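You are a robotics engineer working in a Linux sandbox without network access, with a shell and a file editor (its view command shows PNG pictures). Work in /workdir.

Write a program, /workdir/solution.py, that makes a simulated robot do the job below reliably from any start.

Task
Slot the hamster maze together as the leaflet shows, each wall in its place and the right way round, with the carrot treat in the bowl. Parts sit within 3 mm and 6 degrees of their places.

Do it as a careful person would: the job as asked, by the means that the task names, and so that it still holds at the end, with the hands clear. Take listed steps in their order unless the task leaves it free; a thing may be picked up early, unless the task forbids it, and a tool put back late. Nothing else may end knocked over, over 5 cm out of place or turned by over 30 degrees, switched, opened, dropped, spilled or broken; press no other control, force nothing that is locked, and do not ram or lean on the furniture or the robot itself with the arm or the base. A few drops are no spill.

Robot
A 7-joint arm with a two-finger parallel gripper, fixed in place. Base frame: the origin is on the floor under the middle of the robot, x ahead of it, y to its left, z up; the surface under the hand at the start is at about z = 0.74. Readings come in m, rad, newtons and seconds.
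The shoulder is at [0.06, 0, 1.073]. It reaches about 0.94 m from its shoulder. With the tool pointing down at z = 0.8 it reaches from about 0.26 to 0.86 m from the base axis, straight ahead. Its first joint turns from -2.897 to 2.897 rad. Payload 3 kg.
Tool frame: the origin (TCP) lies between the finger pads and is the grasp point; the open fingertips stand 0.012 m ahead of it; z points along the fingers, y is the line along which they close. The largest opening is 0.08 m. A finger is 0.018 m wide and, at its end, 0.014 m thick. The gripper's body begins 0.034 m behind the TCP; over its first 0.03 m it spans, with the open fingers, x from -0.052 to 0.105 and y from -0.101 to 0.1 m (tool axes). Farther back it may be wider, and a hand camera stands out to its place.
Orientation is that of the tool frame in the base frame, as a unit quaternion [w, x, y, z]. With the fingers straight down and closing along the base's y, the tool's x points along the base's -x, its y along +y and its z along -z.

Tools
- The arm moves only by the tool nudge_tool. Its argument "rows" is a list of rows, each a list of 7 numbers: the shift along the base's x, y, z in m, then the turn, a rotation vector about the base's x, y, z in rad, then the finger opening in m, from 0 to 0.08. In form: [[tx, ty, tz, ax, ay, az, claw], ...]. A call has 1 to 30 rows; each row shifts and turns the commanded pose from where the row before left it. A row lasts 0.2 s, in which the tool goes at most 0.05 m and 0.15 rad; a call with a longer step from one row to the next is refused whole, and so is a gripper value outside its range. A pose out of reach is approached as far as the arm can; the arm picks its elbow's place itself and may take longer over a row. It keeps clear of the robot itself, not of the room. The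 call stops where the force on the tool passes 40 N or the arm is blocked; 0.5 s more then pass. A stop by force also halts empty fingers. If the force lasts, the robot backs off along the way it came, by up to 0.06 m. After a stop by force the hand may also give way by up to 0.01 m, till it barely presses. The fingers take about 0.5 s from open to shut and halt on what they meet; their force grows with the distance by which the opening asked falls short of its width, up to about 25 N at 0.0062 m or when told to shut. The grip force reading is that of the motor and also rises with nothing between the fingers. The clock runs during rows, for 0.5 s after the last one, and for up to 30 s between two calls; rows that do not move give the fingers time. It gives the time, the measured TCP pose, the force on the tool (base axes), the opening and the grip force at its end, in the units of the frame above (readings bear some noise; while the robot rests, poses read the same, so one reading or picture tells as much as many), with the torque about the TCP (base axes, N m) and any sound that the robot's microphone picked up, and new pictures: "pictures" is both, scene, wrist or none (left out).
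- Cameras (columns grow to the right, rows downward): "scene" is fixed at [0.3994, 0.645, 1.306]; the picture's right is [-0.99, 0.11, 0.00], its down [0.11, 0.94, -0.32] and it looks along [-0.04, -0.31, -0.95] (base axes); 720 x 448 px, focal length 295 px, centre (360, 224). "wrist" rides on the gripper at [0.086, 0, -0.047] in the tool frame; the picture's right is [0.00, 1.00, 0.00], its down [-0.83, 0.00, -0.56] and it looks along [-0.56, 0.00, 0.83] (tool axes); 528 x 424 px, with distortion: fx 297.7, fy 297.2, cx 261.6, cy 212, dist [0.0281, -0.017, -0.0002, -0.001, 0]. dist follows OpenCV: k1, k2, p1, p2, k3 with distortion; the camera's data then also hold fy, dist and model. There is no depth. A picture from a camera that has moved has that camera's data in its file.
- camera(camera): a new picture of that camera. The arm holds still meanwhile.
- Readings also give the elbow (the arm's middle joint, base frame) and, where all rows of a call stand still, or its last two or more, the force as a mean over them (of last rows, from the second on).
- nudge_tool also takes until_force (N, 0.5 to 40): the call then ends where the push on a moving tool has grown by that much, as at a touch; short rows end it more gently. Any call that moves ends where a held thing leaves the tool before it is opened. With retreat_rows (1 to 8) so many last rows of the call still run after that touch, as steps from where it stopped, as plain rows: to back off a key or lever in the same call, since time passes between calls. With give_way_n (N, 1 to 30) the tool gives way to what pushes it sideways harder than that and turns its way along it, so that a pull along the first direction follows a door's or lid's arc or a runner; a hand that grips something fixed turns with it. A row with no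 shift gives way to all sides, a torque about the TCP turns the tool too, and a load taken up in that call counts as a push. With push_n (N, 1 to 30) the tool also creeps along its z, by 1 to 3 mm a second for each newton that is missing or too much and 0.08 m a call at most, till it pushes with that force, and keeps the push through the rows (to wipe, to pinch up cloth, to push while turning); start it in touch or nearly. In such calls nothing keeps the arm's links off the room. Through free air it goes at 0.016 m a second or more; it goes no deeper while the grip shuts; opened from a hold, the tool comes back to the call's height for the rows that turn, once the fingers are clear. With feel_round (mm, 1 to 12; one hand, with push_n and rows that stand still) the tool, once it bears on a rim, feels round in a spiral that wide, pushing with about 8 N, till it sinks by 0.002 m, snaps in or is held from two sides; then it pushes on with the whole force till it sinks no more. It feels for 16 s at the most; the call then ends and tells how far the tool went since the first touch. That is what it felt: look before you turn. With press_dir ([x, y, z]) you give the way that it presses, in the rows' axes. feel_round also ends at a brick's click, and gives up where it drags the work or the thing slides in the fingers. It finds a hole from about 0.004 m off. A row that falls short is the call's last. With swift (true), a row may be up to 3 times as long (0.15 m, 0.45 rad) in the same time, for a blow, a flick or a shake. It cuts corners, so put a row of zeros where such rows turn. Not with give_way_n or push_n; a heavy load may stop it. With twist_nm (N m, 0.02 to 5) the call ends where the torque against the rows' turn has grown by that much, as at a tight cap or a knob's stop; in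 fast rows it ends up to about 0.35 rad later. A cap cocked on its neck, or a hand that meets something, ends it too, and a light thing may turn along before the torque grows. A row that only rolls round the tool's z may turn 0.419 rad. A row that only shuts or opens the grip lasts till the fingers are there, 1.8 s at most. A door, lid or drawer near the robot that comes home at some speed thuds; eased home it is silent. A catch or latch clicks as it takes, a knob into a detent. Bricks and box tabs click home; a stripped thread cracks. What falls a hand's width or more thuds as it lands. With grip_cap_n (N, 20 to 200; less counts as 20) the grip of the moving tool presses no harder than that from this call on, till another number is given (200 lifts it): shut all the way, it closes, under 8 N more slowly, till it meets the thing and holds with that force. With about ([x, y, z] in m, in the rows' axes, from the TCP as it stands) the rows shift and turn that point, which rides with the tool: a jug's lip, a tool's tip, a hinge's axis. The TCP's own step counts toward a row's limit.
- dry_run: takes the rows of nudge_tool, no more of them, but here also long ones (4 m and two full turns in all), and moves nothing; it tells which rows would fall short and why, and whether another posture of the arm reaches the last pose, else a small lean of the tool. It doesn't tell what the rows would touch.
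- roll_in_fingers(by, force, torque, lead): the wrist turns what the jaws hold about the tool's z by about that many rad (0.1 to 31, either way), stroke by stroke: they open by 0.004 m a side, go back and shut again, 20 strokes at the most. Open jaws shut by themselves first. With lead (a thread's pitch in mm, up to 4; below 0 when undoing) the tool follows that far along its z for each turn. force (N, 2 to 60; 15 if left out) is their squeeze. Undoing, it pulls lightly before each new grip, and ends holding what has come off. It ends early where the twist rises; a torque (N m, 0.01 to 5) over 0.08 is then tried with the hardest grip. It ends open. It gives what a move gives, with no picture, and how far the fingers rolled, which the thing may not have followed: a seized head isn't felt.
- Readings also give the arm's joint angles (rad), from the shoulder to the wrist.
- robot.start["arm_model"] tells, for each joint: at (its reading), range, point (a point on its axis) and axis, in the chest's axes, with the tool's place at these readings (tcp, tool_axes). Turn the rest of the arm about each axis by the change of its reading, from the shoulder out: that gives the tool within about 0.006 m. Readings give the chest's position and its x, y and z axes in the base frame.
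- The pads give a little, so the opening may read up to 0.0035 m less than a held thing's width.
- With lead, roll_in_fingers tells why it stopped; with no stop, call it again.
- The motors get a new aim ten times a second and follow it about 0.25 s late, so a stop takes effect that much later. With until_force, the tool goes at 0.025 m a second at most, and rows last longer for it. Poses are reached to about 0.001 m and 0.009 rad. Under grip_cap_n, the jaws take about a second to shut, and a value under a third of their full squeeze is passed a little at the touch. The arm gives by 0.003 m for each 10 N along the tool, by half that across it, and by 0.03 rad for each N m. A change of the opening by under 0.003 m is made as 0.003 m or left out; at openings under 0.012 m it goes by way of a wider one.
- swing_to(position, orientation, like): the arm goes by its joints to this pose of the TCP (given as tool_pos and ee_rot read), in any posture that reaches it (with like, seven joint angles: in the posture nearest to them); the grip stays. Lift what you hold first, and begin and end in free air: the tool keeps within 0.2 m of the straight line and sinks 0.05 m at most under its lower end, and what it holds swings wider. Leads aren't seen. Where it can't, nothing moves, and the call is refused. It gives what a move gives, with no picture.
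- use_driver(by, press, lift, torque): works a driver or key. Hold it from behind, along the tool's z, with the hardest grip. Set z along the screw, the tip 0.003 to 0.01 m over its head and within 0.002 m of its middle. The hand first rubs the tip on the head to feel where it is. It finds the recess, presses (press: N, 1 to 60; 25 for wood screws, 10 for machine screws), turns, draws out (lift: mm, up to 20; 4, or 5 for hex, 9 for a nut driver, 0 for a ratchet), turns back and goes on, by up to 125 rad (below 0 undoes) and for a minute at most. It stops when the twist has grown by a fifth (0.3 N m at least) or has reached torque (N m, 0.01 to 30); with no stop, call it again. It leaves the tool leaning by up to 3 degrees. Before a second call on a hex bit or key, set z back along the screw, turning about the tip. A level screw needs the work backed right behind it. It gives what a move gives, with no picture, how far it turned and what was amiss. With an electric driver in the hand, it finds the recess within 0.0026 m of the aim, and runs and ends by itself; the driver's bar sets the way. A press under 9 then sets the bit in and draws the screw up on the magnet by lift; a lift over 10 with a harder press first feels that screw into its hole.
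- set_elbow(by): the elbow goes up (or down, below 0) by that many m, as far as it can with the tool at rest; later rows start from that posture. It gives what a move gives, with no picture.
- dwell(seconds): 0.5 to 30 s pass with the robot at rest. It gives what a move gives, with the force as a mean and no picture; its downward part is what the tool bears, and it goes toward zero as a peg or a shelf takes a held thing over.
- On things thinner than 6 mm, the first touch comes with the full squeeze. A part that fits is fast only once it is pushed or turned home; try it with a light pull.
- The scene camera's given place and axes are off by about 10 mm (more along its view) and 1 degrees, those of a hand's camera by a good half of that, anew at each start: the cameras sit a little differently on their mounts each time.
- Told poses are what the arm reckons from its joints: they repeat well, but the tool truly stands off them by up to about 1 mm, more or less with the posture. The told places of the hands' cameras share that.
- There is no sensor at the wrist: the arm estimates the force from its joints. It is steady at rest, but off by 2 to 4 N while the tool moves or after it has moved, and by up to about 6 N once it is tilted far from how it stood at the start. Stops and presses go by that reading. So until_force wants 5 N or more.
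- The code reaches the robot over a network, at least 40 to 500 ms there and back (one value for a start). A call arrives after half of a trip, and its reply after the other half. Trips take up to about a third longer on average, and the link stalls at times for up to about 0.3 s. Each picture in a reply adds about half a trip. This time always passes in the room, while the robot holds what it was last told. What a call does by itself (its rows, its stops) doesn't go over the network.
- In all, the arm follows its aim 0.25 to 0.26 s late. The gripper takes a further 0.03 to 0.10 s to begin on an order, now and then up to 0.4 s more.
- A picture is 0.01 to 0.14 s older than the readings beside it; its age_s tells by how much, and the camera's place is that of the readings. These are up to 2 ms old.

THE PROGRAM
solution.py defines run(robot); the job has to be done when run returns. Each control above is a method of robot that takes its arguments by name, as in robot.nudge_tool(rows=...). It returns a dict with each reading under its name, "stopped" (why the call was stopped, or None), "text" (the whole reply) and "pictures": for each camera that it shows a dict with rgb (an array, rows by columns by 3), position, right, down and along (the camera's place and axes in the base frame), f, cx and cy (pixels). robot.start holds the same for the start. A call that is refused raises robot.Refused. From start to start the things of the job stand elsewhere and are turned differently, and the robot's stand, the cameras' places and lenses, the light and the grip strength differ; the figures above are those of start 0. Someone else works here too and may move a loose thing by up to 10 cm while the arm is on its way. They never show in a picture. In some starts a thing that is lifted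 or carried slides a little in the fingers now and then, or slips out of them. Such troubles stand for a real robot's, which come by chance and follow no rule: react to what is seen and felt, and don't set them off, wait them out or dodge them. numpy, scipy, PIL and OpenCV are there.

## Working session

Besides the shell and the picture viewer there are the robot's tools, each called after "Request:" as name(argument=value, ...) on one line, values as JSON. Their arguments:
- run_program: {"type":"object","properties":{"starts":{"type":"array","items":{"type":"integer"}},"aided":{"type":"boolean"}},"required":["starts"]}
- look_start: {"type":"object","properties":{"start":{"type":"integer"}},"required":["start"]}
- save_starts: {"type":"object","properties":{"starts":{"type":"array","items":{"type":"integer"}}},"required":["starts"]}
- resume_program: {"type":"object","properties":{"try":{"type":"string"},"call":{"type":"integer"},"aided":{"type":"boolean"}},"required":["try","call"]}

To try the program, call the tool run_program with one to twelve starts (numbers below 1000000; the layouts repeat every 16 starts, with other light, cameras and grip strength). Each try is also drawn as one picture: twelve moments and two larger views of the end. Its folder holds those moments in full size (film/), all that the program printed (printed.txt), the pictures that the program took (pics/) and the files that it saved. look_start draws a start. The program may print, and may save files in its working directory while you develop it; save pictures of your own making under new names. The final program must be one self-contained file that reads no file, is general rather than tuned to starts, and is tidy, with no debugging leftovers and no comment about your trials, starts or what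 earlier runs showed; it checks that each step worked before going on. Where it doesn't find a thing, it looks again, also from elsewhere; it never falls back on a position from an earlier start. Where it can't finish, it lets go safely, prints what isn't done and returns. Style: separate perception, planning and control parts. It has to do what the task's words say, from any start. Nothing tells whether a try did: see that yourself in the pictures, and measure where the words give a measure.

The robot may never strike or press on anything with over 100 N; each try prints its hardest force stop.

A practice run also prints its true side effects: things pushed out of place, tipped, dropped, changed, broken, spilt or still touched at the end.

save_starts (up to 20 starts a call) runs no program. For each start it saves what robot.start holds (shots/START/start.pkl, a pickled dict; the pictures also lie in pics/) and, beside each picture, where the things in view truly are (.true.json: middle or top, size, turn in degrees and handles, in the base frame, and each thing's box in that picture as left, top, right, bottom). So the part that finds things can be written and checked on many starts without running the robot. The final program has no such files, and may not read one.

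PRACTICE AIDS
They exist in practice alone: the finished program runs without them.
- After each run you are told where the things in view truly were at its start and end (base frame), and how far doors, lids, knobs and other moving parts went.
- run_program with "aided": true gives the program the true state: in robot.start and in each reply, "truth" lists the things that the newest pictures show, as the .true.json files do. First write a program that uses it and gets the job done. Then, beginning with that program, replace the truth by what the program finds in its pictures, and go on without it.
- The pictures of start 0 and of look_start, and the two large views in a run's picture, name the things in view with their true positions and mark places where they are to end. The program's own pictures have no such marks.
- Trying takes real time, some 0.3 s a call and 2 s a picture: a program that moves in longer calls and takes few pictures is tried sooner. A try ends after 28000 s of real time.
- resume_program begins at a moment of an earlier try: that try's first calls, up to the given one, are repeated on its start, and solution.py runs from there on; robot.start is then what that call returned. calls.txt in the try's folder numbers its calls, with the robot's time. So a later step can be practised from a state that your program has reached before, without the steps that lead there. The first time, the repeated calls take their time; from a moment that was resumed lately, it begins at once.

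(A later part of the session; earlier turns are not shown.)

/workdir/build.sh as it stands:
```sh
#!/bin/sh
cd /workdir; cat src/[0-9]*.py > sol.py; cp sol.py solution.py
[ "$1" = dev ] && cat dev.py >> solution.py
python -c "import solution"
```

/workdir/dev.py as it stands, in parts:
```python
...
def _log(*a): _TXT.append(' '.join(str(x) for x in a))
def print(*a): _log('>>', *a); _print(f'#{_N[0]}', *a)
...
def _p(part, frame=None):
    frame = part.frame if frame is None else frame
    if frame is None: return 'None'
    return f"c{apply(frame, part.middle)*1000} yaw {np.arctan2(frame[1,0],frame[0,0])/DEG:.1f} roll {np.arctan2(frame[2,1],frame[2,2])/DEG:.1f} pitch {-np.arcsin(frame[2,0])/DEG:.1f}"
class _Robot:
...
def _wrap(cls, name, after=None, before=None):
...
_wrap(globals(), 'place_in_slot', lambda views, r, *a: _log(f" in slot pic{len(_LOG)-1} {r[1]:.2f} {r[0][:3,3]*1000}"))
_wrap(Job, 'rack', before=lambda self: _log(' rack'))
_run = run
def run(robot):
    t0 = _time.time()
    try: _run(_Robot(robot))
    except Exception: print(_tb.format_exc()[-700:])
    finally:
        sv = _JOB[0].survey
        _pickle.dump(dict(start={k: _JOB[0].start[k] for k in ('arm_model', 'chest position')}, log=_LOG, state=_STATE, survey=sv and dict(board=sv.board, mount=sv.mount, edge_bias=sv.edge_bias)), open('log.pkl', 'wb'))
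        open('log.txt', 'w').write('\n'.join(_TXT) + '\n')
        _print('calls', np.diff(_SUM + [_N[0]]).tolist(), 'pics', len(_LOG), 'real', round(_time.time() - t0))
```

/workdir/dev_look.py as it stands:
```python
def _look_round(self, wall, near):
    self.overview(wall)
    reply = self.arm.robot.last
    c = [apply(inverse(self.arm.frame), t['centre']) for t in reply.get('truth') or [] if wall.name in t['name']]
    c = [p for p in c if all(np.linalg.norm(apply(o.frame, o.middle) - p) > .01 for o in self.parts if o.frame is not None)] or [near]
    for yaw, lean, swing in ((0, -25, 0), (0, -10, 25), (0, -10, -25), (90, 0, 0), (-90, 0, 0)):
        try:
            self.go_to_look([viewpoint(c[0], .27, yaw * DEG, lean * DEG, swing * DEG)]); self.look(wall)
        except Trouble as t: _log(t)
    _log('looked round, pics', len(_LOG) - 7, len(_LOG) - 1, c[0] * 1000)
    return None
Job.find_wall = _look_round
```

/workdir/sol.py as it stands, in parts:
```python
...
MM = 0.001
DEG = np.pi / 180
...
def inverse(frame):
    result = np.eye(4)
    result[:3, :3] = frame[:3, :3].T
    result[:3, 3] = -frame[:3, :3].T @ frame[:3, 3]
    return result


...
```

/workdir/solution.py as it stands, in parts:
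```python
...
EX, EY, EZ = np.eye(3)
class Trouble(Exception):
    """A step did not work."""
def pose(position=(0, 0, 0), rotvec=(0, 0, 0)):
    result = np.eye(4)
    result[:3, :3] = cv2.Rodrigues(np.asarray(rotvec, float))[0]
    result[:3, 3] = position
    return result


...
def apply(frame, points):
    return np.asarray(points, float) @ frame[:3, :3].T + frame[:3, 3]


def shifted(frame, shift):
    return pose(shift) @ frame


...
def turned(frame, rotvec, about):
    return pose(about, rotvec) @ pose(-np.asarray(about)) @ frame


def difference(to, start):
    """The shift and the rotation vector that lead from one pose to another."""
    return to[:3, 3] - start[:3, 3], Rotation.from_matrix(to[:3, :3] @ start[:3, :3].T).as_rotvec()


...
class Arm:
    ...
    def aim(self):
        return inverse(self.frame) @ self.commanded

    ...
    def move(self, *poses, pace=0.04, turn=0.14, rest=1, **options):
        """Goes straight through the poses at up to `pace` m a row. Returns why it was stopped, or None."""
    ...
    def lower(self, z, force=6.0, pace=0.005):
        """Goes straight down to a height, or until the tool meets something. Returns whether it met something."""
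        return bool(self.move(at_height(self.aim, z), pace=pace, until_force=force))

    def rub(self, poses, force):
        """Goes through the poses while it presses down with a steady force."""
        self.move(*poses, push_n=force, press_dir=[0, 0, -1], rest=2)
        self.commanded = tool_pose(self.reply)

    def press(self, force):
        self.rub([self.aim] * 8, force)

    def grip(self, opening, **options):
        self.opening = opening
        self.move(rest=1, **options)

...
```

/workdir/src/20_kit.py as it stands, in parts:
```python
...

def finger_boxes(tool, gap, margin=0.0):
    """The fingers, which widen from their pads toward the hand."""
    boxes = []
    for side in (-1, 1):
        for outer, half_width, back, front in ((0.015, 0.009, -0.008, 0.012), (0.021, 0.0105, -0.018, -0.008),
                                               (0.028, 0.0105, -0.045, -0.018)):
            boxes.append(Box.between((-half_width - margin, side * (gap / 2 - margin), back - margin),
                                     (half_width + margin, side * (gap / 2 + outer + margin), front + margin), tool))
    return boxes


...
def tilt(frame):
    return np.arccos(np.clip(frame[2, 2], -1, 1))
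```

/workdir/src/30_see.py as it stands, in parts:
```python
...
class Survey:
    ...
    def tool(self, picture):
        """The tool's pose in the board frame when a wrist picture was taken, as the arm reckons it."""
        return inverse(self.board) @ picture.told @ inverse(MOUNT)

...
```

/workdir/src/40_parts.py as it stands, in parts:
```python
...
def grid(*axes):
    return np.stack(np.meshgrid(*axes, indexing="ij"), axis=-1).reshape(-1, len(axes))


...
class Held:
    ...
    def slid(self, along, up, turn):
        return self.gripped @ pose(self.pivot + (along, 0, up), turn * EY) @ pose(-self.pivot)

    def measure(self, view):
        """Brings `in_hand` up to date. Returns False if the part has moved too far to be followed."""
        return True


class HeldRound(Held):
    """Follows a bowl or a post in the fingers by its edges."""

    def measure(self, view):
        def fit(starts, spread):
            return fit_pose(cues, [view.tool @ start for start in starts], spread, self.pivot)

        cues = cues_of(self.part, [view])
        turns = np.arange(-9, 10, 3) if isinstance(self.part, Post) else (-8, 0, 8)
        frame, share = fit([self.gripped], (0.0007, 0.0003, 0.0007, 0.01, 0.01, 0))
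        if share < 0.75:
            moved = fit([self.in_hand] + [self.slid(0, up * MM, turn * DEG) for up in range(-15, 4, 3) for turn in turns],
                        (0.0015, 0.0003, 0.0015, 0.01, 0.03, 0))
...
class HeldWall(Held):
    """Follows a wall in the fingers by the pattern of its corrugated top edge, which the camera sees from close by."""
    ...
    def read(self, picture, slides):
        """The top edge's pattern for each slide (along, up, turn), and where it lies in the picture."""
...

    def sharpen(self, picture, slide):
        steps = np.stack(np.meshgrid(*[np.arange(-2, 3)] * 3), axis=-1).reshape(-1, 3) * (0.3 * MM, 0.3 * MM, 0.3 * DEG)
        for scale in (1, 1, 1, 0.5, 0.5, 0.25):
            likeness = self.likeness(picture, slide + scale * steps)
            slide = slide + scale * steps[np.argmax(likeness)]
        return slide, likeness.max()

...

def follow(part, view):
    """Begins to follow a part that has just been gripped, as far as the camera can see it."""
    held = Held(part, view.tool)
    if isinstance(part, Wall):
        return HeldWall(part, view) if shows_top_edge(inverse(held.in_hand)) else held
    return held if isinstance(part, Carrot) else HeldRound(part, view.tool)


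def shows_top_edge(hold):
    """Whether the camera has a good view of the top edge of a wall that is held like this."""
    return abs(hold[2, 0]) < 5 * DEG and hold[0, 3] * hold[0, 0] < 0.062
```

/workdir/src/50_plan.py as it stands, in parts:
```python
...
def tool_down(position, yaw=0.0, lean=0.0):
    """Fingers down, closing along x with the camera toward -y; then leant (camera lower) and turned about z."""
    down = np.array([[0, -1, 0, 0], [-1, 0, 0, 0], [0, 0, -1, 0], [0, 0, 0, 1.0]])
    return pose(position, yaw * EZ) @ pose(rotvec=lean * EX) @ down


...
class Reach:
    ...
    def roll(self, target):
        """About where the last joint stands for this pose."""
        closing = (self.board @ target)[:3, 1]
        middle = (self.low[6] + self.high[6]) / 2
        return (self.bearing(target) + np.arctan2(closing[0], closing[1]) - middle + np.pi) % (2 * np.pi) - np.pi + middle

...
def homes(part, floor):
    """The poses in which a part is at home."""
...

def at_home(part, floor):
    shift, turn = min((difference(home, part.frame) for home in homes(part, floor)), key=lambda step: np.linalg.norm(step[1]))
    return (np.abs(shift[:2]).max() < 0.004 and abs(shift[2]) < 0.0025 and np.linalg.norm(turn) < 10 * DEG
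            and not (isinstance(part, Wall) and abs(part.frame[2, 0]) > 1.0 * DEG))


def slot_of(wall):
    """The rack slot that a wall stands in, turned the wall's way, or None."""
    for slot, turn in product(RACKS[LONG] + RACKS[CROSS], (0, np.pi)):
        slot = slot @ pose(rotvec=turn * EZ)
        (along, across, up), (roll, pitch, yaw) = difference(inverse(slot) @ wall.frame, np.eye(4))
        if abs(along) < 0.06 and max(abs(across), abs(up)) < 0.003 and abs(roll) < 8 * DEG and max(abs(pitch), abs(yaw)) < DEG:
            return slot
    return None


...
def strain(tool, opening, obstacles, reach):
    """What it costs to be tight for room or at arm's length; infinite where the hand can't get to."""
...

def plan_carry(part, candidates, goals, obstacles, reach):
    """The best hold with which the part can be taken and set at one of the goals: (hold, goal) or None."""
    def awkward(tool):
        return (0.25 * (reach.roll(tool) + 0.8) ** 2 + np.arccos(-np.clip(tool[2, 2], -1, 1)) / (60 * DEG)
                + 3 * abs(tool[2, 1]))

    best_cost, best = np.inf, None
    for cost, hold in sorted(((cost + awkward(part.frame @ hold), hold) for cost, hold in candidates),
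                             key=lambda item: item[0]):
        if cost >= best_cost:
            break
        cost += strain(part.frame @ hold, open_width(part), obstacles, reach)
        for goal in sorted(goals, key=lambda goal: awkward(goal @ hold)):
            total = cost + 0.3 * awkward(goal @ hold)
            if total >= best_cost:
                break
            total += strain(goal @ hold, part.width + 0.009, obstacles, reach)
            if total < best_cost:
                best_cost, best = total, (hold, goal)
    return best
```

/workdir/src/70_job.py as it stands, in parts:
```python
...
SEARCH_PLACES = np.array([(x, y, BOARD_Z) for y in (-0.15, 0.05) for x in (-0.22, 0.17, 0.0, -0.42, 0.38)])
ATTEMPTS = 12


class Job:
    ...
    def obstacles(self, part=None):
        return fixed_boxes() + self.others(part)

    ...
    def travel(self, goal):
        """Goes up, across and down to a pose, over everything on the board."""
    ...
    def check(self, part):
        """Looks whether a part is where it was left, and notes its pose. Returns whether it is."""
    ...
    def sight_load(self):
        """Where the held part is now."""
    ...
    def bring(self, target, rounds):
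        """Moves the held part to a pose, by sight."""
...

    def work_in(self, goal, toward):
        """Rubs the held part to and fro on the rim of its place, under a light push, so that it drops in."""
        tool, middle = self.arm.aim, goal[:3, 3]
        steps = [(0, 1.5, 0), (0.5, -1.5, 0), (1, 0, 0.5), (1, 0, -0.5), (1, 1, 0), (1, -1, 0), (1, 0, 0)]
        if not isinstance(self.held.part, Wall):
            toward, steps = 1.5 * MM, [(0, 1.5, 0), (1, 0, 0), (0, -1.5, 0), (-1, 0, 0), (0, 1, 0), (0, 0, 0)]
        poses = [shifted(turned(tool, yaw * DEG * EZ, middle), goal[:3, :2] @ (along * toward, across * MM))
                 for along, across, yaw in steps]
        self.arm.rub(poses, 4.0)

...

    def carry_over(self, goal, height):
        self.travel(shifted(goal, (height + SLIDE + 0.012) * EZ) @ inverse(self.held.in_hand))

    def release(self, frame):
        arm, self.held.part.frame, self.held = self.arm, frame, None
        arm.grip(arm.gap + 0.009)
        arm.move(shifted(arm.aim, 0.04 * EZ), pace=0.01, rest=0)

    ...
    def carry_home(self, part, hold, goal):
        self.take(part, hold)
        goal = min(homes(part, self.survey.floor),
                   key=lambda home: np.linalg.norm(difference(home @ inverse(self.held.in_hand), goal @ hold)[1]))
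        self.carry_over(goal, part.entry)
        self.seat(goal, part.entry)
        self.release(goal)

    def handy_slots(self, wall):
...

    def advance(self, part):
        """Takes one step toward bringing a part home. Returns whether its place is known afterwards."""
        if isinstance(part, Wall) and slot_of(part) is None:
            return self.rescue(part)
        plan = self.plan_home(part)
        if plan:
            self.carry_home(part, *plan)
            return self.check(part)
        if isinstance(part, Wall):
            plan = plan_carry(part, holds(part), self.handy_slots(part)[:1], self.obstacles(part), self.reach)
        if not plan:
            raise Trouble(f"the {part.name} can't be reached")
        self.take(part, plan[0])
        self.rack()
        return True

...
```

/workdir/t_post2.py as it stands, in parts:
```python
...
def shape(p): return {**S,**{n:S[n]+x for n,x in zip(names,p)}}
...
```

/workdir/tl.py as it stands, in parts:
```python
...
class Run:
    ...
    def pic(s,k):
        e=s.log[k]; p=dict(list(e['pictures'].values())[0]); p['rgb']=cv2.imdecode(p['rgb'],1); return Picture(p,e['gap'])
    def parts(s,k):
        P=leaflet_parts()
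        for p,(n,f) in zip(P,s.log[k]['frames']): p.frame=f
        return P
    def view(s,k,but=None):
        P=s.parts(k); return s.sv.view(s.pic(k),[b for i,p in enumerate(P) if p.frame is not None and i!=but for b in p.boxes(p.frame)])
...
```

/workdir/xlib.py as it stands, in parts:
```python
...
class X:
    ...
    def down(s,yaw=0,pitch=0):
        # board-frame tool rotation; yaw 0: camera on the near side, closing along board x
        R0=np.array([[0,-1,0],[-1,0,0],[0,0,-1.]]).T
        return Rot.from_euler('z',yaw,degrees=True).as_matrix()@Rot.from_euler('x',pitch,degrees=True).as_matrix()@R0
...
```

```bash
cd /workdir && python - <<'E'
s=open('src/40_parts.py').read()
a=s.index('    def sharpen(self, picture, slide):'); b=s.index('def follow(part, view):')
s=s[:a]+'''    def measure(self, view):
        def best(slides):
            likeness = self.likeness(view.picture, slides)
            score = likeness - np.minimum(0.03 * np.linalg.norm(slides[:, :2], axis=1) / MM, 0.06)
            return slides[np.argmax(score)], likeness[np.argmax(score)]

        slide, likeness = best(np.vstack([grid([0], [0], np.arange(-6, 6, 0.1) * DEG), self.slide]))
        for scale in (0.4, 0.3, 0.3, 0.2, 0.1, 0.05):
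            slide, likeness = best(slide + scale * grid(*[np.arange(-2, 3)] * 3) * (MM, MM, DEG))
        self.share = likeness
        if likeness < 0.75 or np.abs(slide[:2]).max() > 0.002:
            return False
        self.slide, self.in_hand = slide, self.slid(*slide)
        return True


'''+s[b:]
open('src/40_parts.py','w').write(s)
E
./build.sh && cat > t_track.py <<'E'
from tl import *
for name in sys.argv[1:]:
    R=Run(name); print('==',name); H=None
    for k,e in enumerate(R.log):
        if not e['held'] or 'wall' not in e['held'][0]: H=None; continue
        nm,ih=e['held']
        if H is None:
            P=R.parts(k); tool=R.sv.tool(R.pic(k-1))
            p=min([p for p in P if p.name==nm],key=lambda p:np.linalg.norm(p.frame[:3,3]-(tool@ih)[:3,3]))
            p.frame=tool@ih
            if not shows_top_edge(inverse(ih)): continue
            H=HeldWall(p,R.view(k-1)); print('\n',nm[:9],'o%d'%round(H.pivot[0]*1000),end=': ')
        ok=H.measure(R.view(k)); s=H.slide/(MM,MM,DEG)
        print(('%.2f'%H.share)[1:]+('' if ok else 'X')+(f'({s[0]:.1f},{s[1]:.1f})' if np.abs(s[:2]).max()>.15 else '')+f' {s[2]:.1f}|',end='')
    print()
E
python t_track.py 012_start5 012_start7 012_start3 011_start11| cut -c1-420
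```

```text
== 012_start5

 blue long o40: .98 -0.0|.98 -0.0|.98 -0.0|.98 1.2|.98 1.2|.98 1.7|.98 1.7|.99 1.7|.98 1.6|
 brown lon o1: .98 -0.0|.98 -0.0|.97 -0.0|.97 -0.0|
 green lon o0: .99 -0.0|.98 -0.0|.99 -0.0|.99 -0.0|
 yellow lo o1: .98 -0.0|.98 -0.0|.98 -0.0|.98 0.0|
 white cro o-5: .98 -0.0|.98 -0.0|.97 -0.0|.97 0.0|
 red cross o-50: .00 -0.0|.00 -0.0|.99 -0.0|.00 -0.1|
 brown cro o-5: .99 0.0|.99 0.0|.99 0.0|.99 0.2|
 brown cro o-60: .99 -0.0|.98 -0.0|.99 -0.0|.98 -0.1|.98 -0.2|.99 -0.5|.99 -0.6|.99 -0.6|.99 -0.6|.99 -0.7|.99 -1.2|
 brown cro o-51: .00 0.0|.00 0.0|.00 0.0|.00 -0.5|.00 -0.7|.00 -0.8|.59X -0.8|.62X -0.8|.64X -0.8|.64X -0.8|
== 012_start7

 blue long o39: .97 -0.0|.97 -0.1|.97 -0.1|.97 0.0|
 brown lon o0: .98 -0.1|.98 -0.1|.98 -0.1|.99 -0.1|.98 -0.1|.99 -0.1|.98 -0.1|.98 -0.1|.98(-0.2,-0.1) 0.1|.98 -0.1|.98 -0.1|.98(-0.2,-0.1) -0.1|.98(-0.2,-0.1) -0.1|.99(-0.2,-0.1) -0.3|.98(-0.2,-0.1) -0.3|.98 -0.8|.98 -0.8|.98(-0.2,-0.1) -0.8|.98(-0.2,-0.1) -0.8|.98(-0.2,-0.1) -0.9|.98(-0.2,-0.1) -0.9|.98(-0.2,-0.1) -0.9|.98(-0.2,-0.1) -0.9|.98(-0.2,-0.1) -1.1|.98(-0.2,-0.1) -1.1|.97 -1.2|.98(-0.2,-0.1) -1.1|.98(-0.2,
 brown lon o0: .97(0.2,0.0) 0.5|.98(0.4,-0.1) 0.5|.97(0.5,-0.2) 0.6|.98(0.8,-0.3) -0.1|.86 -0.2|.87(0.5,-0.2) -0.5|.90(1.4,-0.6) -1.2|.89(1.0,-0.3) -0.5|.88(1.0,-0.3) -0.1|.91(1.4,-0.4) -0.4|.93(1.6,-0.5) -0.6|.93(1.6,-0.5) -0.6|.92(1.6,-0.5) -0.7|
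 brown lon o0: .99 -0.0|.99 -0.1|.98 -0.1|.98 -0.1|
 green lon o0: .97 -0.1|.97 -0.1|.97 -0.1|.97 -0.1|
 yellow lo o0: .98 -0.0|.98 -0.1|.98 -0.1|.98 -0.1|.98 -0.2|.98 -0.2|.98 -0.2|.98 -0.2|.98 -0.2|
 white cro o-4: .00 0.0|.00 0.0|.00 0.0|.00 0.1|
 red cross o1: .99 0.0|.99 0.1|.99(0.2,-0.1) 0.1|.99(0.2,-0.2) 0.3|
 brown cro o-5: .00 0.0|.00 0.0|.00 0.0|.00 0.1|
 brown cro o-50: .99 -0.0|.99 0.0|.99 -0.0|.99 0.1|.99 1.0|.99 1.0|.99 1.0|.99 1.0|.99 1.1|
 brown cro o-6: .00 -0.0|.99 -0.0|.00 -0.0|.00 0.0|
 pink cros o0: .00 0.0|.00 0.1|.00 0.1|.99(0.2,-0.2) 0.1|
== 012_start3

 blue long o40: .98 -0.0|.98 -0.0|.97 -0.0|.98 0.1|
 brown lon o0: .97 -0.0|.96 0.0|.96 0.0|.97 0.1|.97 -0.0|.96 -0.0|.97 -0.0|.96 -0.0|.97 -0.1|
 green lon o0: .95 -0.0|.95 -0.0|.95 -0.0|.95 0.7|.97 1.0|.96 1.7|.97 1.8|.97 1.8|.97 1.8|
 yellow lo o0: .96 -0.1|.96 -0.1|.96 -0.0|.96 -0.2|
 white cro o-5: .98(-0.3,-1.8) -0.1|.98(-0.3,-1.6) 0.0|.98(-0.3,-1.6) -0.0|.98(-0.2,-1.6) -0.1|.98(-0.3,-1.6) -0.0|.98(-0.3,-1.6) -0.1|
 white cro o-5: .00 -0.0|.00 -0.0|.00 -0.0|.00 -0.0|
 red cross o1: .98 -0.1|.98 -0.1|.98 -0.1|.98 0.1|
 brown cro o-50: .99 -0.0|.99 -0.0|.99 0.0|.99 -0.0|
 brown cro o-6: .99 0.1|.99 0.1|.99 0.1|.99 0.3|
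 pink cros o-1: .99 -0.0|.99 -0.1|.99 -0.1|.99 -0.0|
== 011_start11

 blue long o40: .97 -0.0|.97 -0.0|.97 -0.0|.97 -0.0|
 brown lon o0: .98 -0.0|.98 0.0|.98 0.0|.98 0.0|
 brown lon o-1: .97 0.0|.89(-0.1,0.3) 0.8|.90(-0.1,0.3) 0.8|.92(-0.1,0.3) 0.9|.91(-0.2,0.5) 1.2|.91(-0.1,0.4) 1.1|.93(-0.2,0.5) 1.2|.91(-0.2,0.6) 1.5|.94(-0.2,0.8) 1.8|.94(-0.2,0.7) 1.8|.93(-0.2,0.8) 1.9|.90(-0.3,1.0) 2.3|.94(-0.3,1.0) 2.3|.94(-0.3,1.0) 2.4|.95(-0.3,1.0) 2.4|.95(-0.3,1.0) 2.5|.93(-0.3,1.1) 2.5|.94(-0.3,1.0) 2.5|.93(-0.3,1.1) 2.6|.96(-0.3,1.2) 3.1|.95(-0.3,1.3) 3.1|.94(-0.4,1.3) 3.2|.93(-0.5,1.4) 3.4|
 green lon o1: .97 0.0|.97 0.0|.97 0.0|.96 -0.2|.97 -0.1|
 yellow lo o0: .99 -0.0|.99 -0.0|.99 -0.0|.99 0.1|.99 0.1|
 white cro o0: .00 -0.0|.00 -0.0|.99 -0.0|.00 -0.0|
 red cross o1: .12X 0.0|.13X 0.0|.12X 0.0|.14X 0.0|
 brown cro o-1: .20X 0.0|.11X 0.0|.26X 0.0|.19X 0.0|.20X 0.0|.24X 0.0|.17X 0.0|.29X 0.0|.20X 0.0|.17X 0.0|.25X 0.0|.20X 0.0|.26X 0.0|.24X 0.0|.17X 0.0|.21X 0.0|.21X 0.0|.16X 0.0|.18X 0.0|.20X 0.0|.20X 0.0|.16X 0.0|.17X 0.0|.19X 0.0|.20X 0.0|.16X 0.0|.16X 0.0|.20X 0.0|.19X 0.0|.18X 0.0|.15X 0.0|.21X 0.0|.23X 0.0|Traceback (most recent call last):
  File "/workdir/t_track.py", line 9, in <module>
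    p=min([p for p in P if p.name==nm],key=lambda p:np.linalg.norm(p.frame[:3,3]-(tool@ih)[:3,3]))
  File "/workdir/t_track.py", line 9, in <lambda>
    p=min([p for p in P if p.name==nm],key=lambda p:np.linalg.norm(p.frame[:3,3]-(tool@ih)[:3,3]))
                                                                   ~~~~~~~^^^^^^
TypeError: 'NoneType' object is not subscriptable
```

```bash
cd /workdir && python - <<'E'
s=open('src/70_job.py').read()
a=s.index('    def work_in(self, goal, toward):'); b=s.index('    def carry_over(self')
s=s[:a]+'''    def work_in(self, goal, along, across, toward=0.0):
        """Rubs the held part to and fro under a light push so that it drops in. It ends shifted along by `toward`."""
        tool, yaw = self.arm.aim, 0.3 * across / 0.1 * isinstance(self.held.part, Wall)
        steps = [(0, across, 0), (along, 0, yaw), (0, -across, 0), (-along, 0, -yaw), (0, across / 2, 0), (0, 0, 0)]
        self.arm.rub([shifted(turned(tool, turn * EZ, goal[:3, 3]), goal[:3, :2] @ (x + toward, y)) for x, y, turn in steps], 5.0)

    def rises(self, goal):
        """How far each lower corner of the held part is above its place."""
        part = self.held.part
        if isinstance(part, Wall):
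            return apply(inverse(goal) @ self.sight_load(), np.outer((-1, 1), part.shape.half * EX))[:, 2]
        return np.full(2, (self.arm.tool @ self.held.in_hand)[2, 3] - goal[2, 3])

    def sink(self, goal, entry):
        """Pushes the held part down into its place for as long as it makes headway. Returns its corners' rises."""
        arm, part = self.arm, self.held.part
        force, rises = 9.0 if isinstance(part, Wall) else 6.0, np.full(2, np.inf)
        for _ in range(4):
            seated = (goal @ inverse(self.held.in_hand))[2, 3]
            if arm.aim[2, 3] < seated + 0.025 or not arm.lower(seated + 0.008, force):
                arm.lower(seated - 0.005, force, pace=0.002)
            before, rises = rises, self.rises(goal)
            if rises.max() < SEATED or isinstance(part, Post) or rises.sum() > before.sum() - 0.002:
                break
            if rises.max() < entry - max(0.004, entry / 8):
                self.work_in(goal, 0.0005, 0.0005)
            elif entry < 0.02 and np.ptp(rises) > 0.002:
                self.work_in(goal, 0.0005, 0.001, 0.0015 * np.sign(rises[0] - rises[1]))
            else:
                self.work_in(goal, 0.0012, 0.0015)
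        return rises

    def seat(self, goal, entry):
        """Sets the held part, from above, into a place that it enters by `entry`. Returns the pose it has got to.

        A wall that sticks deep in the other walls' slits is left there, as drawing it out would lift them too.
        """
        arm, part = self.arm, self.held.part
        hover = shifted(goal, (entry + 0.004) * EZ)
        for offset in np.array([(0, 0, 0), (0, 0, 0), (0, 0.7, 0), (0, -0.7, 0), (1, 0, 0), (-1, 0, 0)]) * MM:
            self.bring(hover @ pose(offset), 3)
            if isinstance(part, Carrot):
                arm.lower((goal @ inverse(self.held.in_hand))[2, 3])
                return goal
            rises = self.sink(goal, entry)
            if rises.max() < (SEATED if isinstance(part, Wall) else entry / 2):
                return goal
            if rises.max() < entry - 0.012:
                return shifted(goal, rises.max() * EZ)
            arm.move(shifted(arm.aim, (entry + 0.008 - rises.min()) * EZ), pace=0.01, rest=2)
        raise Trouble(f"the {part.name} does not go into its place")

    def press_home(self, wall):
        """Presses on a wall that stands too high in its place, near each end, and feels how high it is then."""
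        arm, home, rises = self.arm, nearest_home(wall, self.survey.floor), []
        arm.grip(0.0)
        for along in (wall.shape.bays[0], wall.shape.bays[-1]):
            top = apply(home, (along, 0, wall.shape.height + FINGERTIP))
            rise = wall.frame[2, 3] - home[2, 3]
            tool = min((tool_down(top, yaw * DEG) for yaw in range(-135, 180, 45)),
                       key=lambda tool: strain(shifted(tool, 0.004 * EZ), 0.0, self.obstacles(wall), self.reach)
                       + awkward(tool, self.reach))
            self.travel(shifted(tool, (rise + 0.02) * EZ))
            arm.lower(top[2] - 0.004, 12.0)
            arm.press(15.0)
            rises.append(arm.tool[2, 3] - top[2])
            arm.move(shifted(arm.aim, 0.02 * EZ), rest=0)
        wall.frame = shifted(home, max(*rises, 0.0) * EZ)

'''+s[b:]
s=s.replace('''        self.seat(goal, part.entry)
        self.release(goal)
''','''        self.release(self.seat(goal, part.entry))
''')
s=s.replace('''        if isinstance(part, Wall) and slot_of(part) is None:
            return self.rescue(part)
''','''        if isinstance(part, Wall) and above_home(part, self.survey.floor):
            self.press_home(part)
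            return self.check(part)
        if isinstance(part, Wall) and slot_of(part) is None:
            return self.rescue(part)
''')
s=s.replace('ATTEMPTS = 12\n','ATTEMPTS = 12\nSEATED = 0.0025\n')
s=s.replace('''    def advance(self, part):''','''    def rescue(self, wall):
        raise Trouble("no rescue yet")

    def advance(self, part):''')
open('src/70_job.py','w').write(s)
s=open('src/50_plan.py').read()
a=s.index('def at_home(part, floor):'); b=s.index('def slot_of(wall):')
s=s[:a]+'''def nearest_home(part, floor):
    return min(homes(part, floor), key=lambda home: np.linalg.norm(difference(home, part.frame)[1]))


def at_home(part, floor):
    home = nearest_home(part, floor)
    shift = apply(part.frame, part.middle) - apply(home, part.middle)
    if isinstance(part, Wall):
        return above_home(part, floor) and shift[2] < 0.0022 and abs(part.frame[2, 0]) < DEG
    return np.linalg.norm(shift) < 0.0024 and tilt(part.frame) < 5 * DEG


def above_home(wall, floor):
    """Whether a wall has entered its place all along, though it may not be right down."""
    ends = np.outer((-1, 1), wall.shape.half * EX)
    offsets = apply(inverse(nearest_home(wall, floor)) @ wall.frame, ends) - ends
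    return np.abs(offsets[:, :2]).max() < 0.004 and offsets[:, 2].max() < wall.entry - 0.003 and tilt(wall.frame) < 10 * DEG


'''+s[b:]
s=s.replace('''    def awkward(tool):
        return (0.25 * (reach.roll(tool) + 0.8) ** 2 + np.arccos(-np.clip(tool[2, 2], -1, 1)) / (60 * DEG)
                + 3 * abs(tool[2, 1]))

''','')
s=s.replace('''def plan_carry(part''','''def awkward(tool, reach):
    """What it costs to have the wrist turned far, or the tool leaning."""
    return 0.25 * (reach.roll(tool) + 0.8) ** 2 + np.arccos(-np.clip(tool[2, 2], -1, 1)) / (60 * DEG) + 3 * abs(tool[2, 1])


def plan_carry(part''')
s=s.replace('awkward(part.frame @ hold)','awkward(part.frame @ hold, reach)').replace('awkward(goal @ hold)','awkward(goal @ hold, reach)')
open('src/50_plan.py','w').write(s)
s=open('src/20_kit.py').read()
s=s.replace('''

def finger_boxes(tool''','''FINGERTIP = 0.012


def finger_boxes(tool''').replace('(0.015, 0.009, -0.008, 0.012)','(0.015, 0.009, -0.008, FINGERTIP)')
open('src/20_kit.py','w').write(s)
s=open('dev.py').read()
s=s.replace("_wrap(Job, 'rack',","_wrap(Job, 'rises', lambda self, r, goal: _log('  rises', r * 1000))\n_wrap(Job, 'press_home', lambda self, r, wall: _log(' pressed', _p(wall)))\n_wrap(Job, 'rack',")
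s=s.replace("""    try: _run(_Robot(robot))
""","""    try: _run(_Robot(robot))
""")
open('dev.py','w').write(s)
E
sed -n 18,26p src/20_kit.py; ./build.sh dev && cat dev_look.py >> solution.py && python -c "import solution" && python t_plan.py 0
```

```text
                  [0, 0, 0, 1]])
FINGERTIP = 0.012


def finger_boxes(tool, gap, margin=0.0):
    """The fingers, which widen from their pads toward the hand."""
    boxes = []
    for side in (-1, 1):
        for outer, half_width, back, front in ((0.015, 0.009, -0.008, FINGERTIP), (0.021, 0.0105, -0.018, -0.008),
0 blu:y90>90 l0 o40 d20 | bro:y90>90 l0 o0 d20 | gre:y90>90 l0 o0 d20 | yel:y90>90 l0 o0 d20 | whi:y0>0 l0 o-5 d20 | red:y0>0 l0 o0 d20 | bro:y0>0 l0 o-5 d20 | bro:y0>0 l0 o0 d20 | pin:y0>0 l0 o0 d20 | red:y60>30 l0 | gre:y90>45 l0 1.2
```

```bash
cd /workdir && python - <<'E'
s=open('src/70_job.py').read()
s=s.replace("if rises.max() < entry - max(0.004, entry / 8):","if rises.max() < min(entry - 0.004, 0.025):")
s=s.replace("if rises.max() < entry - 0.012:","if rises.max() < entry / 3:")
open('src/70_job.py','w').write(s)
E
./build.sh dev && cat dev_look.py >> solution.py && python -c "import solution"
```

```text
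(no output)
```

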